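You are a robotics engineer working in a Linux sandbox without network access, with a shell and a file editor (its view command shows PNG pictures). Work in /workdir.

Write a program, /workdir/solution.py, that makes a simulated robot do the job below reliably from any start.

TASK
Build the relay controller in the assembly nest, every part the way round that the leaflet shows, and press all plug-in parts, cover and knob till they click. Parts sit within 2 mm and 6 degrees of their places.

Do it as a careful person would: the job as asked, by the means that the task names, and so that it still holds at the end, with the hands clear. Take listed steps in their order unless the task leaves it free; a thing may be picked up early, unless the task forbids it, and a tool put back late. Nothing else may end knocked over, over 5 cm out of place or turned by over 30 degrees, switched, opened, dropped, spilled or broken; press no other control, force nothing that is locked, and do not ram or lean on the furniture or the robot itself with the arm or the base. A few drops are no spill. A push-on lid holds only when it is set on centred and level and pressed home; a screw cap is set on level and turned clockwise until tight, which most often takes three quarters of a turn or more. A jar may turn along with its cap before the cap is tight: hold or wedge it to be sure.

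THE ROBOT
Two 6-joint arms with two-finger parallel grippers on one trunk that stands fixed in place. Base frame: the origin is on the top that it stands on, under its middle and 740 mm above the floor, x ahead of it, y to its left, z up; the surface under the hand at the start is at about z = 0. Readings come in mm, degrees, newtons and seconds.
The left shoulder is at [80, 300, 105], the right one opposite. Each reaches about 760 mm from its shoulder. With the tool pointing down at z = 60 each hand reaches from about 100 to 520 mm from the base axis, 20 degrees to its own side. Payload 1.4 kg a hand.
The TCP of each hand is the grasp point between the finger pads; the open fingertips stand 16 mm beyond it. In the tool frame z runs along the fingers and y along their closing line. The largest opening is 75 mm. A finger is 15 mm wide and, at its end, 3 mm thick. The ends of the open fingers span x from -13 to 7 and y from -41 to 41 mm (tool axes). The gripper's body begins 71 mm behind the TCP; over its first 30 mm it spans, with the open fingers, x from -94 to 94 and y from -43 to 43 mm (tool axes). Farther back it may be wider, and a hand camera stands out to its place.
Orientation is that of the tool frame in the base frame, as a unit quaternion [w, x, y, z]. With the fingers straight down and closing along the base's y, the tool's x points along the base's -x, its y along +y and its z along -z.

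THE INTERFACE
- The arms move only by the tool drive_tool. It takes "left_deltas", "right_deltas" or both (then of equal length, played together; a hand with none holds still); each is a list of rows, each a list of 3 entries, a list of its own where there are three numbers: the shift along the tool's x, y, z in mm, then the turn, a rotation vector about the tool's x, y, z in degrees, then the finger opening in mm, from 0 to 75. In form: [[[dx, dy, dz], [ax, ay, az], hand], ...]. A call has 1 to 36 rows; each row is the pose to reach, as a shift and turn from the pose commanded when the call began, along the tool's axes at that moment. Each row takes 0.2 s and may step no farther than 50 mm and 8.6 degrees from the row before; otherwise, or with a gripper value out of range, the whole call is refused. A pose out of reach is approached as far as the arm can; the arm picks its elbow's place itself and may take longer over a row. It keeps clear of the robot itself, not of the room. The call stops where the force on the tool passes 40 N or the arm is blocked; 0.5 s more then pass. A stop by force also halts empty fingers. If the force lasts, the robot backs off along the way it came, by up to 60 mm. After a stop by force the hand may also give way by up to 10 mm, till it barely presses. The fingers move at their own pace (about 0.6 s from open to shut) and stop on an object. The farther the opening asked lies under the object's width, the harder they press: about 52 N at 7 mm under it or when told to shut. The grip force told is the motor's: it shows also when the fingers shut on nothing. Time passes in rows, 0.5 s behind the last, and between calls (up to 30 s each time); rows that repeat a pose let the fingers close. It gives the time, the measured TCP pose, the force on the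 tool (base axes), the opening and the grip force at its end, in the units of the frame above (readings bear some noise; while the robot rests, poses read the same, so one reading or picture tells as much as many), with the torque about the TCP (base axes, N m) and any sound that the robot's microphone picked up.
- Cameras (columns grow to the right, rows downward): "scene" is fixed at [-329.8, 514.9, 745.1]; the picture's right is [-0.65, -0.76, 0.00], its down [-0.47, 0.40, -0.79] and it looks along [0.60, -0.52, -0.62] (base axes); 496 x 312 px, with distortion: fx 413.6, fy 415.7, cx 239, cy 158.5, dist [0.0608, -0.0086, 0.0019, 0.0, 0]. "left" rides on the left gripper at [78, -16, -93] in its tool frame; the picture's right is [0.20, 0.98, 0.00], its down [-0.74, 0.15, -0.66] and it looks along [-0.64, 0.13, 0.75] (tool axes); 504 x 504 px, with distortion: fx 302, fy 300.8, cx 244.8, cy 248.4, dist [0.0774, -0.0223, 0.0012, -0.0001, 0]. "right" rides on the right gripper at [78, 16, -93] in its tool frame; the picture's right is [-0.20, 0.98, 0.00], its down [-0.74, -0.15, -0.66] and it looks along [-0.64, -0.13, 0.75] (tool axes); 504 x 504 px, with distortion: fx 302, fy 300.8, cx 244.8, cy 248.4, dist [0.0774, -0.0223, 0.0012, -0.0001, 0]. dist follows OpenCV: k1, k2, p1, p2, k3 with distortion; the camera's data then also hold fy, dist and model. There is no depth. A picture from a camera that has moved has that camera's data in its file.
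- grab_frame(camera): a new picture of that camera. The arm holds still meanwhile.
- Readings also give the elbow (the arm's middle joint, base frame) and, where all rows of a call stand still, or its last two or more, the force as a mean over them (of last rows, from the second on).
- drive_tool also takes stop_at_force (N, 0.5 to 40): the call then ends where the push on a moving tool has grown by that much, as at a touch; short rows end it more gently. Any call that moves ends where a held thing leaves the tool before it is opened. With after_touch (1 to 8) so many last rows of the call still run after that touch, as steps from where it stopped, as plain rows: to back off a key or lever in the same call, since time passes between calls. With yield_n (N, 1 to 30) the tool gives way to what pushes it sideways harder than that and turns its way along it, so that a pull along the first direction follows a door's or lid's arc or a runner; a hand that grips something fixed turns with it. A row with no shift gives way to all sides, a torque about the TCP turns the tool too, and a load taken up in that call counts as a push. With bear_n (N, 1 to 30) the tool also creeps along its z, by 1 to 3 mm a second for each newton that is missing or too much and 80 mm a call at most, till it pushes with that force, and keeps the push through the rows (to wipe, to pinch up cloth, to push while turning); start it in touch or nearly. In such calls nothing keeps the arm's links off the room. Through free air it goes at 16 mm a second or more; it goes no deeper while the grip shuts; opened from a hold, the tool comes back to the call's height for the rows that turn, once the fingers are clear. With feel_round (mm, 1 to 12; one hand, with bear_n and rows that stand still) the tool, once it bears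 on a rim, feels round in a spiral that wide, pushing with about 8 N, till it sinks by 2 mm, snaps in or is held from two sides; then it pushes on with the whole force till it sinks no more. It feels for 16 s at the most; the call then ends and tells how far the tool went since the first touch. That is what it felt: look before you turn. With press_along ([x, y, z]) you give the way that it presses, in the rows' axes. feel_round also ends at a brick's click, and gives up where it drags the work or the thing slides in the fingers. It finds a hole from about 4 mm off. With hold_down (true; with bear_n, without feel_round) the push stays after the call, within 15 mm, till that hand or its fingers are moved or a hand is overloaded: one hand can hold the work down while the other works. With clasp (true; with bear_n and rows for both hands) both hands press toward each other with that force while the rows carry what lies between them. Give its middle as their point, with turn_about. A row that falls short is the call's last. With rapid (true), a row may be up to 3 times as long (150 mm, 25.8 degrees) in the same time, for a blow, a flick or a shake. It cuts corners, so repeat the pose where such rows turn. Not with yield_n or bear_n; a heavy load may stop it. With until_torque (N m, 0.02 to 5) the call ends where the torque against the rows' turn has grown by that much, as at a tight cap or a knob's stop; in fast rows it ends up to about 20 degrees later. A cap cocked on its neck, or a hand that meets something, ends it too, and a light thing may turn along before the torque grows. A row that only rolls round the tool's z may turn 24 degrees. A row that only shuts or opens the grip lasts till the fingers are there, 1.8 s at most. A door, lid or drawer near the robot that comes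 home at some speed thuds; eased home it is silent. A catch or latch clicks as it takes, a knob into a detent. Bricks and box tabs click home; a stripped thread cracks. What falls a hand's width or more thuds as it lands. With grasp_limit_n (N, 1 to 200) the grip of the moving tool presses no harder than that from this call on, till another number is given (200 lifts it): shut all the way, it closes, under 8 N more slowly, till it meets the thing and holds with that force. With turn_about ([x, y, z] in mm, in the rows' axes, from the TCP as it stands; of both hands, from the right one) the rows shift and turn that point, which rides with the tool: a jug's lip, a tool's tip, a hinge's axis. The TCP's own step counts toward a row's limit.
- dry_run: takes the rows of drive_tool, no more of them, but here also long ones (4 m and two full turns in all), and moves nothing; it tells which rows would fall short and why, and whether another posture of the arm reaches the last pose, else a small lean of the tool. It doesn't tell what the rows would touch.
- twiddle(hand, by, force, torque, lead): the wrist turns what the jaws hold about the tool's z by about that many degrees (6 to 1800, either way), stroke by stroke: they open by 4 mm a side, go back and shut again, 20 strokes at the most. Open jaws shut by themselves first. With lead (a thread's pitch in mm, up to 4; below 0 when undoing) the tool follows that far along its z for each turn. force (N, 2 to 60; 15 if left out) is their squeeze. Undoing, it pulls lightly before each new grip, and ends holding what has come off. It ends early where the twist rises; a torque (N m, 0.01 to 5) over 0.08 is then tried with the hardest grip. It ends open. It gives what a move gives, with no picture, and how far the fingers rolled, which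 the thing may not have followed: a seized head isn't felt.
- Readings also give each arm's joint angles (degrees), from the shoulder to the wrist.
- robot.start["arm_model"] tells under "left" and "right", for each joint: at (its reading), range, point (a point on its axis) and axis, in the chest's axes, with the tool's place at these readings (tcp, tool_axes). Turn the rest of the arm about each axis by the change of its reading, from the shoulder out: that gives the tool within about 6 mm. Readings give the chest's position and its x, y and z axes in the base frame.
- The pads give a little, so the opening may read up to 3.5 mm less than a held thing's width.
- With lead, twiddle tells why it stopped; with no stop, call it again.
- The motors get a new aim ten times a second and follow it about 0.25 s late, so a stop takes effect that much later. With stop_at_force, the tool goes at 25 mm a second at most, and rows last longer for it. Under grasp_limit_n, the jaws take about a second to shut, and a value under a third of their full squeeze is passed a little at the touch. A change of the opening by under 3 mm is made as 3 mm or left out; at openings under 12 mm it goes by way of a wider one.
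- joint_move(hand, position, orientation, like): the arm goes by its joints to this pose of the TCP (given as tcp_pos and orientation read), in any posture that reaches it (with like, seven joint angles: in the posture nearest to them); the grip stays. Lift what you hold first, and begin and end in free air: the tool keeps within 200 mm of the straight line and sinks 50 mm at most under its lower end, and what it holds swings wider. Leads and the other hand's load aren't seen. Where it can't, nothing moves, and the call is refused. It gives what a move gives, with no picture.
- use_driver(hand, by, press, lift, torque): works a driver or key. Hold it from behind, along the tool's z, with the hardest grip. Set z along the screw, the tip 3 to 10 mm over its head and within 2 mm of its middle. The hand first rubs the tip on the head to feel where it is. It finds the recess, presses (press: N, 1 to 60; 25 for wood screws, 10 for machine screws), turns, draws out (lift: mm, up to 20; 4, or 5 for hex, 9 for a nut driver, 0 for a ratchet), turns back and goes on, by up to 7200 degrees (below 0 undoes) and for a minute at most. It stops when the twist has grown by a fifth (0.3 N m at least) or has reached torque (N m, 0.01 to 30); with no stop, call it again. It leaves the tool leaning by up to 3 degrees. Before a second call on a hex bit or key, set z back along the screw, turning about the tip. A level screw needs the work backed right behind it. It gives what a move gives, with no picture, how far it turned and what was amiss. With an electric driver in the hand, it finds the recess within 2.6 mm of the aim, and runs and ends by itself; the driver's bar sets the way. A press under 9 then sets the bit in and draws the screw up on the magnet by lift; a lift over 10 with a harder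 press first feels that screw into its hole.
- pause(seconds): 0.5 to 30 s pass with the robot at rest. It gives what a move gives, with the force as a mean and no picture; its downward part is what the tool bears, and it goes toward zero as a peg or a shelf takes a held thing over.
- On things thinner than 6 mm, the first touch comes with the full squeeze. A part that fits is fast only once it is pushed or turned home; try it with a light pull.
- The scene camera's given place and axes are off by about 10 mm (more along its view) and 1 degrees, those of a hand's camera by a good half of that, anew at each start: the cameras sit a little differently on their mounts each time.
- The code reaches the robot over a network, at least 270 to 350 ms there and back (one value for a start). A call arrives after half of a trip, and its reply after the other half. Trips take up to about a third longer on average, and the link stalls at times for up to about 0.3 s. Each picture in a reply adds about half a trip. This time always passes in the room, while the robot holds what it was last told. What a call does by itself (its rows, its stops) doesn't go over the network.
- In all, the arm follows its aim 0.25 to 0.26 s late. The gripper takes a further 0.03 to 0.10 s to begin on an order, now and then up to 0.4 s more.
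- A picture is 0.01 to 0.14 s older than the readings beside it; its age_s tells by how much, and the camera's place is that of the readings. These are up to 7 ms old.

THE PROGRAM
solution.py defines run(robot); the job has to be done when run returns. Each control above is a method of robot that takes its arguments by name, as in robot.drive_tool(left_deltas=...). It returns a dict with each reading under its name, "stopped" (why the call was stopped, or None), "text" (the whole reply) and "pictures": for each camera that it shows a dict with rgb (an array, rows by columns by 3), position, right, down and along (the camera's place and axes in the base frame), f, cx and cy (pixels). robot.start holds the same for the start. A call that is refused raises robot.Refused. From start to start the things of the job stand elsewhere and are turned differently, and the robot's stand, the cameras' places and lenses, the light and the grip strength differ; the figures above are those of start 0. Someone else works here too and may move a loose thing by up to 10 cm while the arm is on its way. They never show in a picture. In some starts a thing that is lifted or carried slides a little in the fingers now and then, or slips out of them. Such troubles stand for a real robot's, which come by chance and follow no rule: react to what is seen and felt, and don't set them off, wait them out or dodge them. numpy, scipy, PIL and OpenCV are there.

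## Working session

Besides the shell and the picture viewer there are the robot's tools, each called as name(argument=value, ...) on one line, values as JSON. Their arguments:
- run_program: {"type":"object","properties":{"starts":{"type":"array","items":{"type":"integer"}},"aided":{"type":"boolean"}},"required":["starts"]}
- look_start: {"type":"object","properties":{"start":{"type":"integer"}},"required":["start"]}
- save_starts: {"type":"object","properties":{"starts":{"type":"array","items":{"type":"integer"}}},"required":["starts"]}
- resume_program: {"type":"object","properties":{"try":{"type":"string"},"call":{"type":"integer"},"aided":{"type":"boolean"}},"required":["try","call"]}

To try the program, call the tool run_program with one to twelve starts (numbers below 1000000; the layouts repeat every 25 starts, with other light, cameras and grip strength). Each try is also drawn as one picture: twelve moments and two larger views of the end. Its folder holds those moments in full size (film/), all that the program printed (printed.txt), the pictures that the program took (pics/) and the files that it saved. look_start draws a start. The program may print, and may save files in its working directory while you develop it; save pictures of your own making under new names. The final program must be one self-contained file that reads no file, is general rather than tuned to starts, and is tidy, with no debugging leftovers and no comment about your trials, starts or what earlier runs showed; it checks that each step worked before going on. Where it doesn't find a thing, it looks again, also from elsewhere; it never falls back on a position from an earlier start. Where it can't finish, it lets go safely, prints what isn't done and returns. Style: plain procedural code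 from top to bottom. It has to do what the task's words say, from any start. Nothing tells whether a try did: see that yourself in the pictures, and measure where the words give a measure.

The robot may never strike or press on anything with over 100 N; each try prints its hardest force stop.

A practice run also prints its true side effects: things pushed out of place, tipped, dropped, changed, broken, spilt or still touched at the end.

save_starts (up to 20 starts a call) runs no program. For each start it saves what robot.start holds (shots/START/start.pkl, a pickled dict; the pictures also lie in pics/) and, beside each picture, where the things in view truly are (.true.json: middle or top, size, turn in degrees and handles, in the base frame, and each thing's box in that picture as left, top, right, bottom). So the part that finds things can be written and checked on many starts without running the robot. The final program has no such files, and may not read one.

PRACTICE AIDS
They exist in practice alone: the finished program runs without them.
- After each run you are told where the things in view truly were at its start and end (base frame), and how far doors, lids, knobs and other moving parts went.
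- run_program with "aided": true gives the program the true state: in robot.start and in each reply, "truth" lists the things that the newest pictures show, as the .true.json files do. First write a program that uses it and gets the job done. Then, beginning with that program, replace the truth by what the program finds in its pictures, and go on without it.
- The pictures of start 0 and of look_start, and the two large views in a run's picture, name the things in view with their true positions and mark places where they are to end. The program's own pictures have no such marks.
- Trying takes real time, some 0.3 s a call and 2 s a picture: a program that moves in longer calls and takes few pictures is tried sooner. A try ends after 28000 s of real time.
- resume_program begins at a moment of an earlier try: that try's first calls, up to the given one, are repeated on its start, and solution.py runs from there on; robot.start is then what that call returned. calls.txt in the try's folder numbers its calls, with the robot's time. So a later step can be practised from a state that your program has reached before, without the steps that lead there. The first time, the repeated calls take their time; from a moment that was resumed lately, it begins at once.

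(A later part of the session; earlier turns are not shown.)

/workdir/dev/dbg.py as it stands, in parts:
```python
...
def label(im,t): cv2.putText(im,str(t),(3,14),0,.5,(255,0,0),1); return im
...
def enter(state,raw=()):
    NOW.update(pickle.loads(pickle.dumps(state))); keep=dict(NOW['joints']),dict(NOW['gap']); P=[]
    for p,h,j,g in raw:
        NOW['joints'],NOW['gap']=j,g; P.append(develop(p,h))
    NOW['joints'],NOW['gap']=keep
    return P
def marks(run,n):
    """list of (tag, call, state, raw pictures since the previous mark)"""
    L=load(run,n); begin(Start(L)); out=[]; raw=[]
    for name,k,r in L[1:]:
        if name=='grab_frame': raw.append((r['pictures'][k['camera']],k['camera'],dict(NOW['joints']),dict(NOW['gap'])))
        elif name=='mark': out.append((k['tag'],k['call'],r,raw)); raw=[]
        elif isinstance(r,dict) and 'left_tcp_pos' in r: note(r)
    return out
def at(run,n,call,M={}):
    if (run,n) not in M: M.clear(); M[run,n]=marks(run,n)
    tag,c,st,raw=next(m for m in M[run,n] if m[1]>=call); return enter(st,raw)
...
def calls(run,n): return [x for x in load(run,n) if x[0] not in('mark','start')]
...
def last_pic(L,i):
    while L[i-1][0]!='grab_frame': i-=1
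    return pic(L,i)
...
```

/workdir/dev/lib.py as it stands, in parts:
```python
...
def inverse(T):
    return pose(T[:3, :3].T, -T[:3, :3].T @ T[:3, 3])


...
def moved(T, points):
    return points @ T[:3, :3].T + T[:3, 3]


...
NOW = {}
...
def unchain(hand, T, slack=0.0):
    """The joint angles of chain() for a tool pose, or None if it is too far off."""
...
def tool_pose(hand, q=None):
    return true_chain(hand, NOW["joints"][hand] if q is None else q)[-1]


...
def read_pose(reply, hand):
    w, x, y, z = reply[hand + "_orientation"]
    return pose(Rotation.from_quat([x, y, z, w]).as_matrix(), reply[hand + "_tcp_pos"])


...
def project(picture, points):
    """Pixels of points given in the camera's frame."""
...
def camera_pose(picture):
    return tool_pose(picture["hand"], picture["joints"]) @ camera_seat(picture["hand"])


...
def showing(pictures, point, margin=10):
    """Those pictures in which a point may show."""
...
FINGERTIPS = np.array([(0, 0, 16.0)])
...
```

View /workdir/v/a.png

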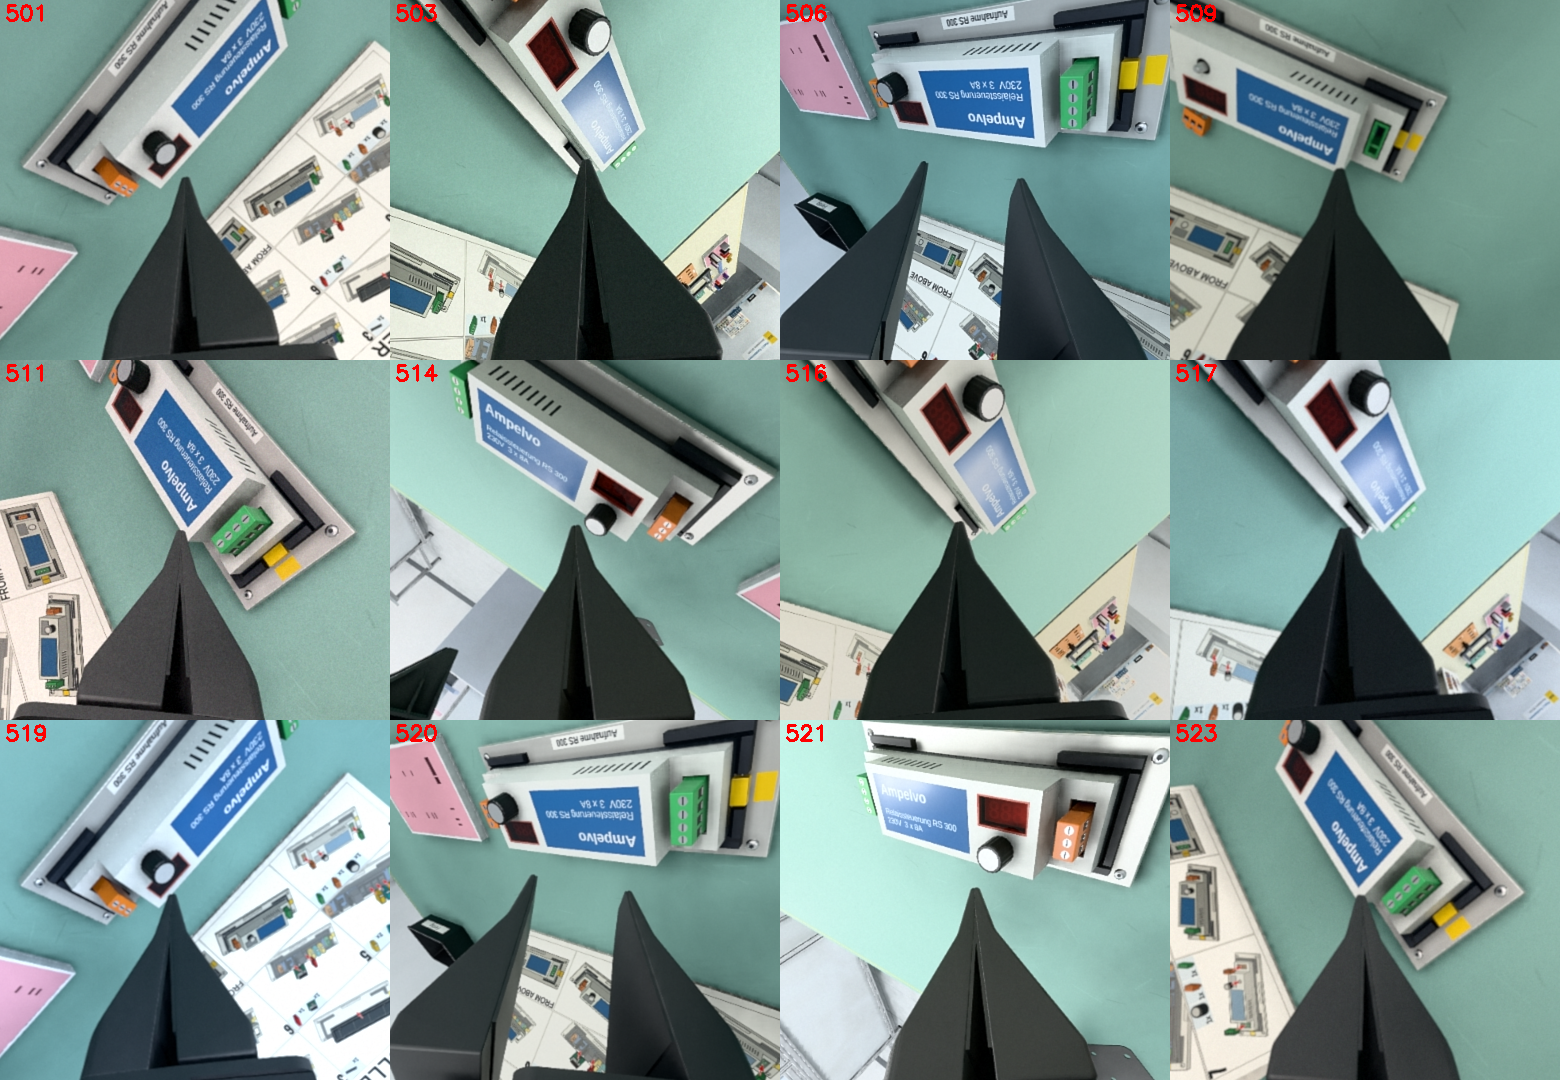

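```bash
cd /workdir/dev; python - <<'E'
from dbg import *
L=calls(25,509)
ims=[cv2.resize(last_pic(L,c),(380,380),interpolation=cv2.INTER_AREA) for c in (221,227,804,806,808,810,816,818)]
cv2.imwrite('../v/a.png',np.vstack([np.hstack(ims[i:i+4]) for i in (0,4)])[...,::-1])
at(25,509,323)
h='right'
for i in list(range(220,226))+list(range(254,260))+list(range(362,367))+list(range(392,397))+list(range(809,815)):
    n,k,r=L[i-1]
    if n=='grab_frame': continue
    T=tool_pose(h,unchain(h,read_pose(r,h),1)); print(i,n,len(k.get(h+'_deltas',[])),moved(T,FINGERTIPS[0]).round(1),'z',T[:3,2].round(2),'x',T[:3,0].round(2),r[h+'_contact_force'],np.round(r[h+'_joint angles']))
E
grep -A12 '"black knob"' ../shots/9/pics/*.true.json | head -30
```

```text
220 drive_tool 26 [ 743.2 -327.2   38.1] z [ 0.77 -0.04 -0.64] x [ 0.04  1.   -0.01] [4.4, -0.9, -0.6] [-5. 56.  0. 58. 10. 88. 91.]
222 drive_tool 2 [ 743.9 -330.6   22.9] z [ 0.77 -0.04 -0.64] x [ 0.04  1.   -0.  ] [-10.0, 1.1, -0.2] [-5. 58.  0. 58.  8. 88. 91.]
223 drive_tool 3 [ 744.7 -329.3   15.2] z [ 0.77 -0.04 -0.63] x [ 0.04  1.   -0.01] [0.3, -0.2, 1.4] [-5. 58.  0. 60.  6. 88. 91.]
224 drive_tool 24 [ 674.8 -305.7    9.6] z [ 0.77 -0.05 -0.64] x [ 0.06  1.   -0.  ] [-4.4, -0.4, -0.7] [-3. 42.  0. 91. -9. 90. 93.]
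225 drive_tool 3 [ 659.4 -306.    33.9] z [ 0.77 -0.05 -0.64] x [ 0.06  1.   -0.  ] [2.9, 0.2, -1.5] [-3. 37.  0. 94. -7. 90. 93.]
254 drive_tool 1 [ 738.7 -327.2   36.2] z [ 0.77 -0.03 -0.64] x [-0.04 -1.    0.  ] [-3.7, -0.5, -0.3] [  4.  55.   0.  60.   9.  95. -83.]
256 drive_tool 2 [ 739.3 -325.4   23.5] z [ 0.77 -0.03 -0.64] x [-0.04 -1.   -0.  ] [-1.1, -0.7, 0.6] [  4.  56.   0.  61.   6.  95. -83.]
257 drive_tool 3 [ 739.5 -325.7   14.2] z [ 0.77 -0.03 -0.64] x [-0.04 -1.    0.  ] [-11.0, -1.8, 1.5] [  4.  57.   0.  62.   5.  96. -83.]
258 drive_tool 24 [ 714.8 -315.1    9.5] z [ 0.8  -0.04 -0.6 ] x [-0.05 -1.    0.  ] [0.8, 0.8, -0.2] [  6.  51.   0.  77.  -6.  97. -82.]
259 joint_move 0 [ 715.  -316.8   10.3] z [ 0.8  -0.05 -0.6 ] x [-0.06 -1.    0.  ] [6.4, 1.2, -0.3] [  6.  51.   0.  77.  -6.  97. -82.]
363 drive_tool 3 [ 739.9 -322.9   23.1] z [ 0.77 -0.03 -0.64] x [ 0.03  1.   -0.  ] [-6.9, -0.2, 0.7] [-5. 57.  0. 61.  7. 88. 91.]
364 drive_tool 3 [ 742.1 -324.1   15.5] z [ 0.78 -0.03 -0.63] x [0.04 1.   0.01] [4.9, -0.6, -0.3] [-5. 57.  0. 62.  4. 88. 92.]
365 drive_tool 24 [ 670.6 -300.4   11.9] z [ 0.78 -0.03 -0.63] x [0.05 1.   0.01] [-5.0, 0.4, -0.9] [ -3.  41.   0.  93. -11.  90.  93.]
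366 drive_tool 3 [ 654.8 -300.7   36.9] z [ 0.77 -0.03 -0.63] x [0.05 1.   0.01] [6.8, -0.2, -0.8] [-3. 36.  0. 96. -8. 90. 93.]
393 drive_tool 2 [ 710.2 -305.1   22.7] z [ 0.64  0.23 -0.74] x [ 0.34 -0.94  0.  ] [-0.5, 0.2, 1.1] [   1.   51.    0.   65.   18.   78. -101.]
394 drive_tool 3 [ 710.3 -306.7   15. ] z [ 0.64  0.23 -0.74] x [ 0.33 -0.94 -0.  ] [0.2, -0.6, 0.9] [   1.   52.    0.   66.   16.   78. -101.]
395 drive_tool 23 [ 638.4 -306.1   15.9] z [ 0.65  0.23 -0.73] x [ 0.34 -0.94  0.01] [2.1, 0.4, -1.3] [   1.   35.    0.   96.    2.   78. -102.]
396 drive_tool 3 [ 625.3 -311.2   43.4] z [ 0.65  0.22 -0.73] x [ 0.34 -0.94  0.01] [2.6, -0.5, -0.5] [   0.   30.    0.   97.    6.   78. -102.]
809 drive_tool 28 [ 733.8 -140.3   42. ] z [ 0.78  0.51 -0.37] x [-0.55  0.83 -0.  ] [3.8, 0.4, 0.6] [  5.  62.   0.  62. -15.  64.  82.]
811 drive_tool 3 [ 733.5 -143.    25.9] z [ 0.77  0.51 -0.38] x [-0.55  0.84 -0.  ] [-1.1, 0.1, 1.2] [  5.  64.   0.  62. -16.  64.  82.]
812 drive_tool 3 [ 734.1 -141.8   20.1] z [ 0.78  0.51 -0.37] x [-0.55  0.84  0.  ] [2.2, 0.0, 1.2] [  5.  64.   0.  62. -18.  63.  82.]
813 drive_tool 17 [ 723.7 -178.4   15.9] z [ 0.76  0.53 -0.37] x [-0.57  0.82  0.01] [8.8, 0.1, -2.4] [  1.  63.   0.  66. -19.  58.  80.]
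814 drive_tool 3 [ 706.4 -187.3   33.9] z [ 0.76  0.53 -0.37] x [-0.57  0.82  0.01] [8.4, -0.2, -2.1] [ -0.  57.   0.  73. -19.  57.  79.]
../shots/9/pics/000_left.true.json:{"time_s": 0.0, "things": [{"name": "dark grey housing base", "centre": [233.0, 141.0, 7.0], "size": [213.0, 56.0, 14.0], "yaw": -125.0, "tilt": 0, "foot_top_z": [0.0, 14.0], "box": [-21, -16, 165, 120]}, {"name": "blue main board", "centre": [242.0, -224.0, 13.0], "size": [192.0, 44.0, 27.0], "yaw": -171.0, "tilt": 0, "foot_top_z": [0.0, 27.0]}, {"name": "yellow plug-in relay", "centre": [421.0, -190.0, 15.0], "size": [13.0, 29.0, 30.0], "yaw": -59.0, "tilt": 90, "foot_top_z": [8.0, 21.0]}, {"name": "teal plug-in relay", "centre": [761.0, -308.0, 7.0], "size": [13.0, 29.0, 30.0], "yaw": 55.0, "tilt": 90, "foot_top_z": [0.0, 13.0]}, {"name": "yellow plug-in relay", "centre": [473.0, -471.0, 7.0], "size": [13.0, 29.0, 30.0], "yaw": 21.0, "tilt": 90, "foot_top_z": [0.0, 13.0]}, {"name": "red fuse carrier", "centre": [448.0, -345.0, 5.0], "size": [10.0, 32.0, 27.0], "yaw": -44.0, "tilt": 90, "foot_top_z": [0.0, 10.0]}, {"name": "green terminal plug", "centre": [359.0, -320.0, 7.0], "size": [13.0, 31.0, 27.0], "yaw": -81.0, "tilt": 90, "foot_top_z": [0.0, 13.0]}, {"name": "orange terminal plug", "centre": [534.0, -196.0, 7.0], "size": [13.0, 24.0, 27.0], "yaw": 34.0, "tilt": 90, "foot_top_z": [0.0, 13.0]}, {"name": "small display board", "centre": [781.0, -450.0, 18.0], "size": [40.0, 44.0, 35.0], "yaw": -87.0, "tilt": 0, "foot_top_z": [0.0, 35.0]}, {"name": "pale grey housing cover", "centre": [335.0, -16.0, 20.0], "size": [204.0, 56.0, 39.0], "yaw": -180.0, "tilt": 0, "foot_top_z": [0.0, 39.0]}, {"name": "black knob", "centre": [744.0, -120.0, 8.0], "size": [20.0, 20.0, 16.0], "yaw": -59.0, "tilt": 0,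 "foot_top_z": [0.0, 16.0]}, {"name": "foam kit tray", "centre": [594.0, -382.0, 7.0], "size": [176.0, 112.0, 14.0], "yaw": -45.0, "tilt": 0, "foot_top_z": [0.0, 14.0]}, {"name": "controller leaflet", "centre": [574.0, 59.0, 133.0], "size": [420.0, 193.0, 265.0], "yaw": -42.0, "tilt": 0, "foot_top_z": [0.0, 265.0], "box": [-22, 148, 190, 514]}, {"name": "rework bin", "centre": [60.0, 626.0, 30.0], "size": [150.0, 110.0, 60.0], "yaw": -45.0, "tilt": 0, "foot_top_z": [0.0, 60.0]}]}
--
../shots/9/pics/000_right.true.json:{"time_s": 0.0, "things": [{"name": "dark grey housing base", "centre": [233.0, 141.0, 7.0], "size": [213.0, 56.0, 14.0], "yaw": -125.0, "tilt": 0, "foot_top_z": [0.0, 14.0]}, {"name": "blue main board", "centre": [242.0, -224.0, 13.0], "size": [192.0, 44.0, 27.0], "yaw": -171.0, "tilt": 0, "foot_top_z": [0.0, 27.0], "box": [342, -14, 433, 24]}, {"name": "yellow plug-in relay", "centre": [421.0, -190.0, 15.0], "size": [13.0, 29.0, 30.0], "yaw": -59.0, "tilt": 90, "foot_top_z": [8.0, 21.0], "box": [377, 127, 440, 188]}, {"name": "teal plug-in relay", "centre": [761.0, -308.0, 7.0], "size": [13.0, 29.0, 30.0], "yaw": 55.0, "tilt": 90, "foot_top_z": [0.0, 13.0], "box": [260, 403, 289, 427]}, {"name": "yellow plug-in relay", "centre": [473.0, -471.0, 7.0], "size": [13.0, 29.0, 30.0], "yaw": 21.0, "tilt": 90, "foot_top_z": [0.0, 13.0], "box": [22, 244, 79, 285]}, {"name": "red fuse carrier", "centre": [448.0, -345.0, 5.0], "size": [10.0, 32.0, 27.0], "yaw": -44.0, "tilt": 90, "foot_top_z": [0.0, 10.0], "box": [169, 196, 219, 241]}, {"name": "green terminal plug", "centre": [359.0, -320.0, 7.0], "size": [13.0, 31.0, 27.0], "yaw": -81.0, "tilt": 90, "foot_top_z": [0.0, 13.0], "box": [166, 52, 226, 122]}, {"name": "orange terminal plug", "centre": [534.0, -196.0, 7.0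], "size": [13.0, 24.0, 27.0], "yaw": 34.0, "tilt": 90, "foot_top_z": [0.0, 13.0]}, {"name": "small display board", "centre": [781.0, -450.0, 18.0], "size": [40.0, 44.0, 35.0], "yaw": -87.0, "tilt": 0, "foot_top_z": [0.0, 35.0]}, {"name": "pale grey housing cover", "centre": [335.0, -16.0, 20.0], "size": [204.0, 56.0, 39.0], "yaw": -180.0, "tilt": 0, "foot_top_z": [0.0, 39.0]}, {"name": "black knob", "centre": [744.0, -120.0, 8.0], "size": [20.0, 20.0, 16.0], "yaw": -59.0, "tilt": 0, "foot_top_z": [0.0, 16.0]}, {"name": "foam kit tray", "centre": [594.0, -382.0, 7.0], "size": [176.0, 112.0, 14.0], "yaw": -45.0, "tilt": 0, "foot_top_z": [0.0, 14.0], "box": [175, 263, 287, 403]}, {"name": "controller leaflet", "centre": [574.0, 59.0, 133.0], "size": [420.0, 193.0, 265.0], "yaw": -42.0, "tilt": 0, "foot_top_z": [0.0, 265.0], "box": [496, 294, 510, 481]}, {"name": "rework bin", "centre": [60.0, 626.0, 30.0], "size": [150.0, 110.0, 60.0], "yaw": -45.0, "tilt": 0, "foot_top_z": [0.0, 60.0]}]}
--
../shots/9/pics/000_scene.true.json:{"time_s": 0.0, "things": [{"name": "dark grey housing base", "centre": [233.0, 141.0, 7.0], "size": [213.0, 56.0, 14.0], "yaw": -125.0, "tilt": 0, "foot_top_z": [0.0, 14.0], "box": [204, 111, 232, 127]}, {"name": "blue main board", "centre": [242.0, -224.0, 13.0], "size": [192.0, 44.0, 27.0], "yaw": -171.0, "tilt": 0, "foot_top_z": [0.0, 27.0], "box": [173, 172, 216, 183]}, {"name": "yellow plug-in relay", "centre": [421.0, -190.0, 15.0], "size": [13.0, 29.0, 30.0], "yaw": -59.0, "tilt": 90, "foot_top_z": [8.0, 21.0]}, {"name": "teal plug-in relay", "centre": [761.0, -308.0, 7.0], "size": [13.0, 29.0, 30.0], "yaw": 55.0, "tilt": 90, "foot_top_z": [0.0, 13.0], "box": [303, 208, 312, 217]}, {"name": "yellow plug-in relay", "centre": [473.0, -471.0, 7.0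], "size": [13.0, 29.0, 30.0], "yaw": 21.0, "tilt": 90, "foot_top_z": [0.0, 13.0], "box": [228, 229, 237, 237]}, {"name": "red fuse carrier", "centre": [448.0, -345.0, 5.0], "size": [10.0, 32.0, 27.0], "yaw": -44.0, "tilt": 90, "foot_top_z": [0.0, 10.0], "box": [228, 203, 237, 210]}, {"name": "green terminal plug", "centre": [359.0, -320.0, 7.0], "size": [13.0, 31.0, 27.0], "yaw": -81.0, "tilt": 90, "foot_top_z": [0.0, 13.0], "box": [211, 195, 219, 202]}, {"name": "orange terminal plug", "centre": [534.0, -196.0, 7.0], "size": [13.0, 24.0, 27.0], "yaw": 34.0, "tilt": 90, "foot_top_z": [0.0, 13.0], "box": [256, 181, 263, 186]}, {"name": "small display board", "centre": [781.0, -450.0, 18.0], "size": [40.0, 44.0, 35.0], "yaw": -87.0, "tilt": 0, "foot_top_z": [0.0, 35.0], "box": [303, 236, 315, 247]}, {"name": "pale grey housing cover", "centre": [335.0, -16.0, 20.0], "size": [204.0, 56.0, 39.0], "yaw": -180.0, "tilt": 0, "foot_top_z": [0.0, 39.0], "box": [204, 143, 230, 154]}, {"name": "black knob", "centre": [744.0, -120.0, 8.0], "size": [20.0, 20.0, 16.0], "yaw": -59.0, "tilt": 0, "foot_top_z": [0.0, 16.0], "box": [306, 175, 311, 181]}, {"name": "foam kit tray", "centre": [594.0, -382.0, 7.0], "size": [176.0, 112.0, 14.0], "yaw": -45.0, "tilt": 0, "foot_top_z": [0.0, 14.0], "box": [243, 199, 290, 242]}, {"name": "controller leaflet", "centre": [574.0, 59.0, 133.0], "size": [420.0, 193.0, 265.0], "yaw": -42.0, "tilt": 0, "foot_top_z": [0.0, 265.0], "box": [236, 75, 323, 181]}, {"name": "rework bin", "centre": [60.0, 626.0, 30.0], "size": [150.0, 110.0, 60.0], "yaw": -45.0, "tilt": 0, "foot_top_z": [0.0, 60.0], "box": [197, 47, 220, 74]}]}
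```

View /workdir/v/a.png

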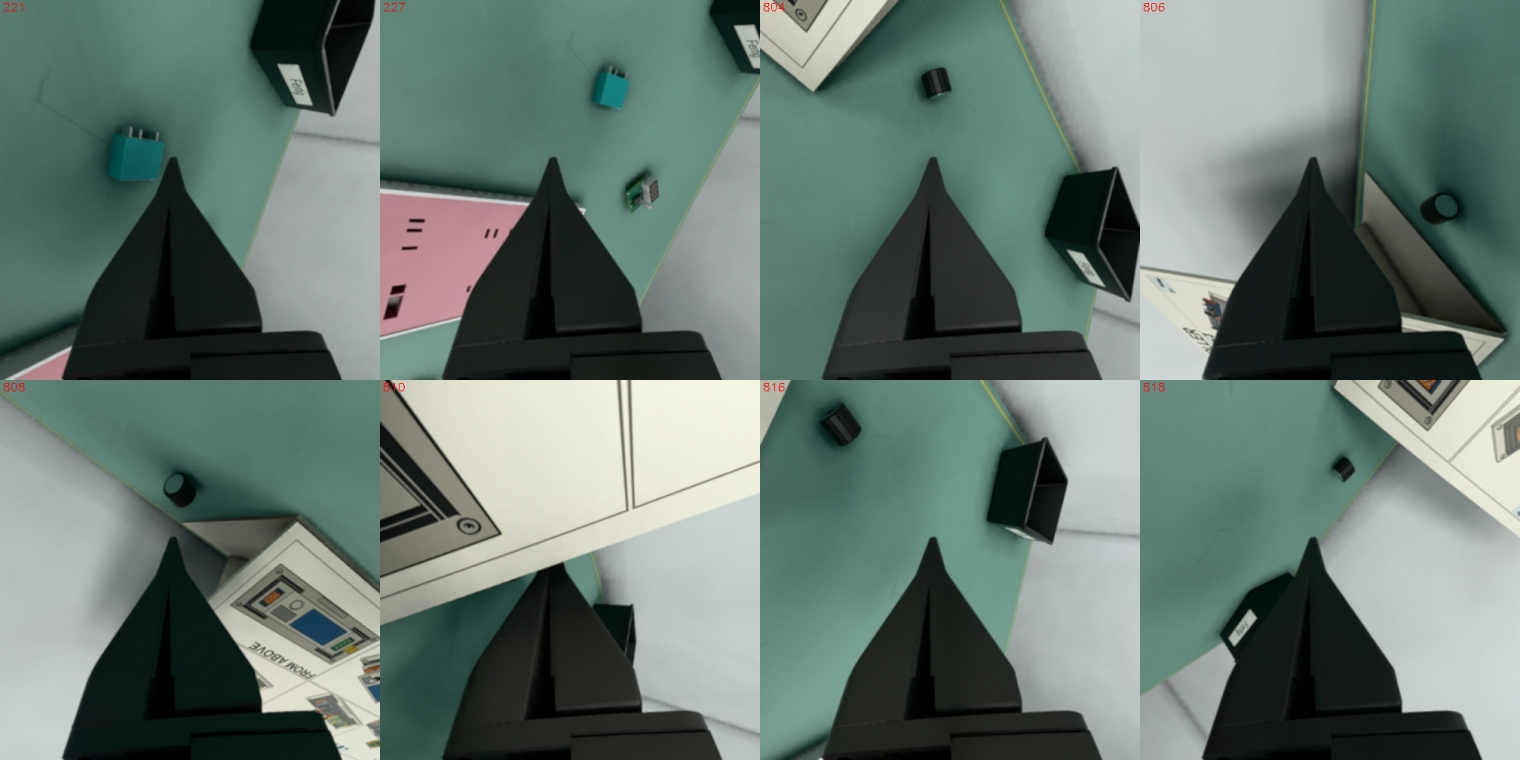

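```bash
cd /workdir/dev; python - <<'E'
from dbg import *
M=marks(25,509); ims=[]
for tag,c,st,raw in M:
    if c>900 and ims: break
    P=enter(st,raw)
    for p in showing(P,np.array([730,-140,8.]),20):
        seen=moved(inverse(camera_pose(p)),np.array([730,-140,8.])); u,v=project(p,seen).astype(int); r=int(302*45/seen[2])+4
        im=np.pad(p['rgb'],((80,80),(80,80),(0,0)))[v+80-min(r,80):v+80+min(r,80),u+80-min(r,80):u+80+min(r,80)]
        ims.append(label(cv2.resize(im,(150,150),interpolation=cv2.INTER_CUBIC),'<%d %d'%(c,seen[2])))
print(len(ims)); ims=ims[:50]; ims+= [ims[0]*0]*(-len(ims)%10)
cv2.imwrite('../v/a.png',np.vstack([np.hstack(ims[i:i+10]) for i in range(0,len(ims),10)])[...,::-1])
E
grep -n "teal relay\|knob" ../runs/024_start409/dbg.txt | grep "move\|2 right" | cut -c1-140 | head -20
```

```text
61
116: 179   381    teal relay 2 right q 0.81 lead 129 [ 752.2 -311.1    4.7] [ 1.    0.   -0.01]
119: 179   381 move teal relay [] ('right', np.float64(50.0), array([-70.48,  25.65,   0.  ]))
122: 189   411    teal relay 2 right q 0.80 lead 140 [ 688.2 -294.     7. ] [ 1.   -0.   -0.01]
125: 189   411 move teal relay [] ('right', np.float64(42.0), array([-70.48,  25.65,   0.  ]))
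128: 199   432    teal relay 2 right q 0.83 lead 244 [ 642.9 -280.9    7. ] [ 1.   -0.   -0.02]
131: 199   432 move teal relay [] ('right', np.float64(29.999999999999993), array([-57.45,  48.21,   0.  ]))
134: 209   463    teal relay 2 right q 0.82 lead 195 [ 595.8 -233.3    6.9] [ 1.   -0.   -0.02]
137: 209   463 move teal relay ('right', np.float64(115.6064921794152), array([289.63,  68.64,   6.1 ])) False
144: 227   499    teal relay 2 right q 0.80 lead 74 [291.3  68.7   6.1] [ 1.   -0.    0.01]
376: 555  1211    knob 2 right q 0.85 lead 1654 [ 730.7 -132.5    0.9] [0.   0.01 1.  ]
379: 555  1211 move knob [] None
380: 555  1211 TROUBLE the knob can't be moved
383: 559  1219    knob 2 right q 0.84 lead 1698 [ 731.2 -132.8    1.7] [0.01 0.01 1.  ]
386: 559  1219 move knob [] None
387: 559  1219 TROUBLE the knob can't be moved
390: 565  1244    knob 2 right q 0.83 lead 1719 [ 730.5 -132.     1.7] [-0.01  0.01  1.  ]
393: 565  1244 move knob [] ('right', np.float64(62.0), array([-37.5 , -64.95,   0.  ]))
397: 571  1265    knob 2 right q 0.84 lead 1836 [ 731.2 -133.9    1.4] [0.02 0.01 1.  ]
400: 571  1265 move knob [] ('right', np.float64(62.0), array([-13.02, -73.86,   0.  ]))
404: 578  1289    knob 2 right q 0.84 lead 1819 [ 730.7 -131.1    0.8] [ 0.01 -0.    1.  ]
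```

View /workdir/v/a.png

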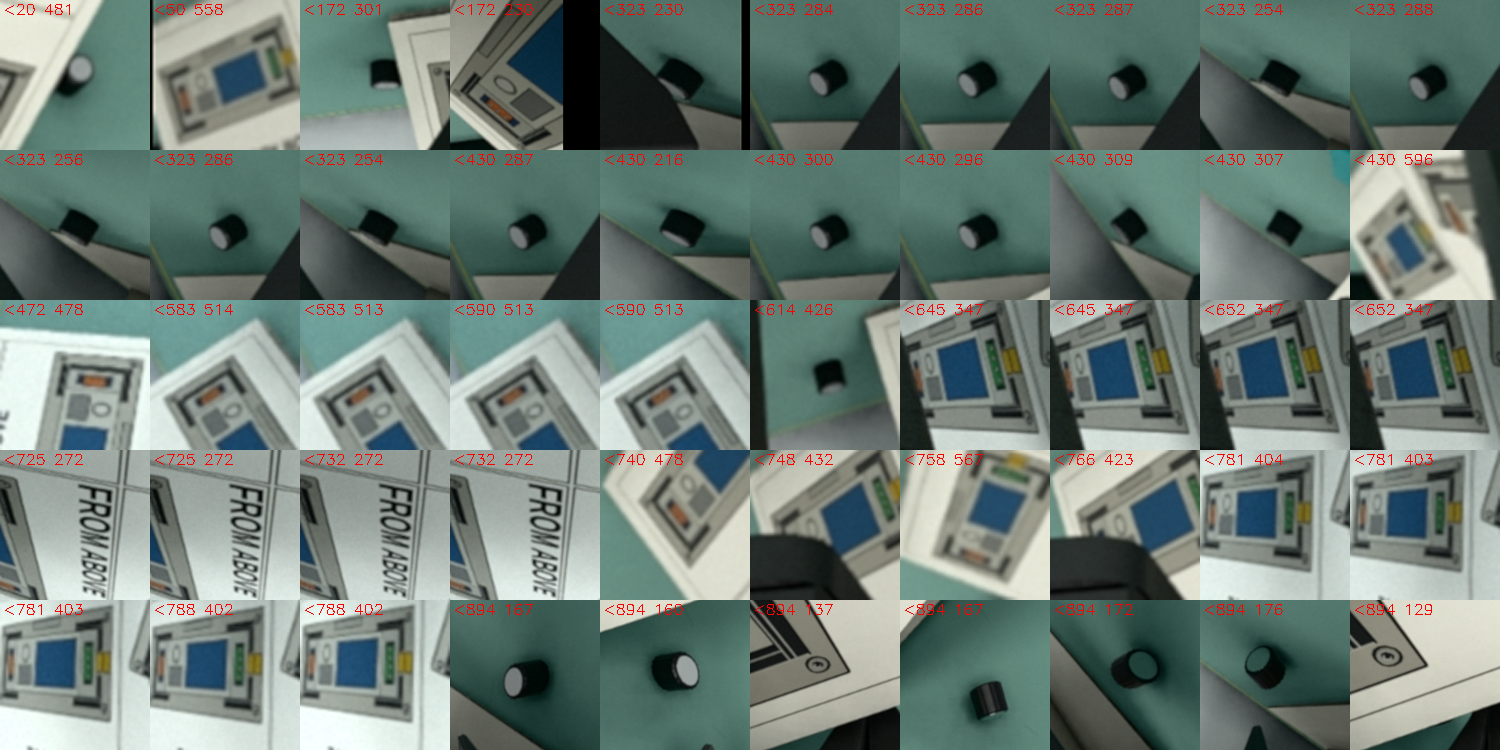

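```bash
cd /workdir/dev; awk '$1>=788 && $1<=804' ../runs/025_start509/dbg.txt | cut -c1-150; python - <<'E'
from dbg import *
L=calls(25,509)
at(25,509,788)
h='right'
for i in list(range(795,803)):
    n,k,r=L[i-1]
    if n=='grab_frame': continue
    T=tool_pose(h,unchain(h,read_pose(r,h),1)); print(i,n,len(k.get(h+'_deltas',[])),moved(T,FINGERTIPS[0]).round(1),'z',T[:3,2].round(2),'x',T[:3,0].round(2),r[h+'_contact_force'],np.round(r[h+'_joint angles']))
print(NOW['things']['leaflet']['pose'].round(2))
E
python t_drag.py 25:503 25:517 25:521
```

```text
 788  1762    reg r.nest 130/148 r.board 5/15 r.cover 444/595 l.nest 194/271 l.base 113/139 l.board 12/18 l.cover 282/324 [-0.1 -0.1 -0.1] [ 0.2 -0.  
 788  1762    watch [ 0.1  0.5  0.5  0.1 -0.1  0.2]
 788  1762 final cover [0.13 0.47 0.5 ]
 788  1762 ## final cover real 2509 cpu 214
 790  1766 ## built cover real 2515 cpu 214
 794  1783    knob 1 right q 0.85 lead 1442 [ 728.8 -136.9   -1.3] [-0.   -0.01  1.  ]
 796  1792    knob 2 right q 0.85 lead 1802 [ 729.8 -137.4   -0.6] [-0. -0.  1.]
 796  1792    flat True 0.85 [ 729.7 -137.5   -0.5] [-0. -0.  1.]
 796  1792 carry knob None None
 796  1792 move knob [] ('right', np.float64(68.0), array([ 20.  , -34.64,   0.  ]))
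 798  1798    sight q 0.00 []
 799  1799    settled 0 [-0.97  0.03 -3.52]
 804  1810    knob 1 right q 0.61 lead 551 [ 734.3 -152.7   -0.2] [ 0.22 -0.87  0.44]
795 drive_tool 36 [ 718.  -180.6   82.1] z [ 0.67  0.68 -0.3 ] x [-0.7   0.72  0.05] [2.5, -0.1, 2.1] [-2. 63.  0. 53. -6. 46. 78.]
797 drive_tool 8 [ 724.  -133.4   36.6] z [ 0.77  0.53 -0.37] x [-0.56  0.83  0.01] [-6.6, -0.5, 0.3] [  5.  61.   0.  64. -16.  63.  82.]
799 drive_tool 2 [ 726.1 -132.5   26.8] z [ 0.77  0.52 -0.37] x [-0.56  0.83  0.  ] [-1.2, -0.8, 1.7] [  6.  62.   0.  65. -18.  64.  82.]
800 drive_tool 4 [ 724.5 -133.3   17.1] z [ 0.77  0.52 -0.37] x [-0.56  0.83  0.01] [-1.1, 0.5, 0.9] [  5.  63.   0.  65. -19.  64.  82.]
801 drive_tool 16 [ 740.1 -168.4    8.9] z [ 0.75  0.54 -0.38] x [-0.57  0.82  0.02] [-9.6, -0.2, 1.7] [  2.  69.   0.  55. -13.  59.  80.]
802 drive_tool 3 [ 725.  -180.    27.3] z [ 0.75  0.54 -0.38] x [-0.57  0.82  0.02] [4.6, 0.2, -1.5] [  0.  62.   0.  63. -14.  58.  79.]
[[  0.73   0.68  -0.01 563.25]
 [ -0.68   0.73   0.01  48.17]
 [  0.01  -0.01   1.     1.56]
 [  0.     0.     0.     1.  ]]
503 565 lean 63 tip-cover [ -6. -69.] z 45->45 tip moved [-9. 72.] cover moved [-0.  8.] [-3.2, 0.1, -1.1]
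503 575 lean 56 tip-cover [  2. -62.] z 41->41 tip moved [-28.  22.] cover moved [-16.  12.] [-1.7, 0.6, -0.2]
503 585 lean 50 tip-cover [-13. -65.] z 43->44 tip moved [-13.  71.] cover moved [-1.  3.] [-0.5, -1.0, -1.6]
503 595 lean 50 tip-cover [ -2. -59.] z 41->42 tip moved [-26.  24.] cover moved [-15.  13.] [4.0, -0.3, -1.4]
503 605 lean 50 tip-cover [ -6. -57.] z 40->41 tip moved [-26.  24.] cover moved [-12.  11.] [-3.9, -0.4, 0.1]
503 615 lean 42 tip-cover [ -9. -57.] z 40->41 tip moved [-25.  24.] cover moved [-10.  10.] [-0.1, -1.2, -1.6]
503 625 lean 42 tip-cover [-13. -55.] z 41->42 tip moved [-28.  23.] cover moved [-18.  16.] [5.4, 0.2, -0.7]
503 635 lean 43 tip-cover [-11. -35.] z 44->42 tip moved [-70. -27.] cover moved [-13.  -6.] [1.3, -0.2, -1.5]
517 454 lean 68 tip-cover [-13. -67.] z 42->42 tip moved [-13.  70.] cover moved [-10.  59.] [-4.8, -0.1, 0.8]
517 464 lean 68 tip-cover [  1. -54.] z 41->42 tip moved [-37.  12.] cover moved [-30.   6.] [-3.5, 0.1, -0.2]
517 474 lean 56 tip-cover [ -4. -52.] z 41->42 tip moved [-32.  13.] cover moved [-24.   7.] [-0.4, -0.3, -1.3]
517 484 lean 50 tip-cover [ -9. -49.] z 41->41 tip moved [-32.  12.] cover moved [-25.   8.] [-1.7, 0.4, -0.9]
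517 494 lean 42 tip-cover [ -8. -44.] z 40->41 tip moved [-33.  -0.] cover moved [-9. -1.] [3.3, -0.3, -1.1]
517 505 lean 42 tip-cover [-11. -46.] z 43->43 tip moved [-32.  12.] cover moved [-14.   4.] [-0.5, 0.2, -0.2]
517 533 lean 30 tip-cover [-15. -51.] z 41->42 tip moved [-24.  24.] cover moved [-13.  16.] [7.8, -1.7, 0.5]
521 566 lean 68 tip-cover [ 1. 32.] z 42->42 tip moved [-37.  62.] cover moved [-28.  49.] [2.4, 0.0, -1.3]
521 576 lean 56 tip-cover [-2. 32.] z 41->42 tip moved [-34.  59.] cover moved [-28.  47.] [-0.4, 0.1, -1.8]
521 587 lean 55 tip-cover [ 7. 49.] z 39->41 tip moved [-37.  -1.] cover moved [-18.  -2.] [0.6, -0.5, -0.2]
521 598 lean 50 tip-cover [-1. 36.] z 40->41 tip moved [-54.  45.] cover moved [-45.  35.] [3.1, 1.5, -0.7]
521 608 lean 42 tip-cover [ 1. 35.] z 42->43 tip moved [-52.  45.] cover moved [-30.  25.] [1.2, -0.1, -1.5]
521 618 lean 42 tip-cover [-2. 33.] z 42->43 tip moved [-52.  48.] cover moved [-36.  30.] [1.9, -0.2, -1.0]
521 630 lean 30 tip-cover [-0. 52.] z 42->41 tip moved [-35. -12.] cover moved [-18. -10.] [3.0, 0.7, -0.9]
521 641 lean 30 tip-cover [-4. 51.] z 42->42 tip moved [-35. -12.] cover moved [-17.  -6.] [2.0, 1.1, -0.5]
```

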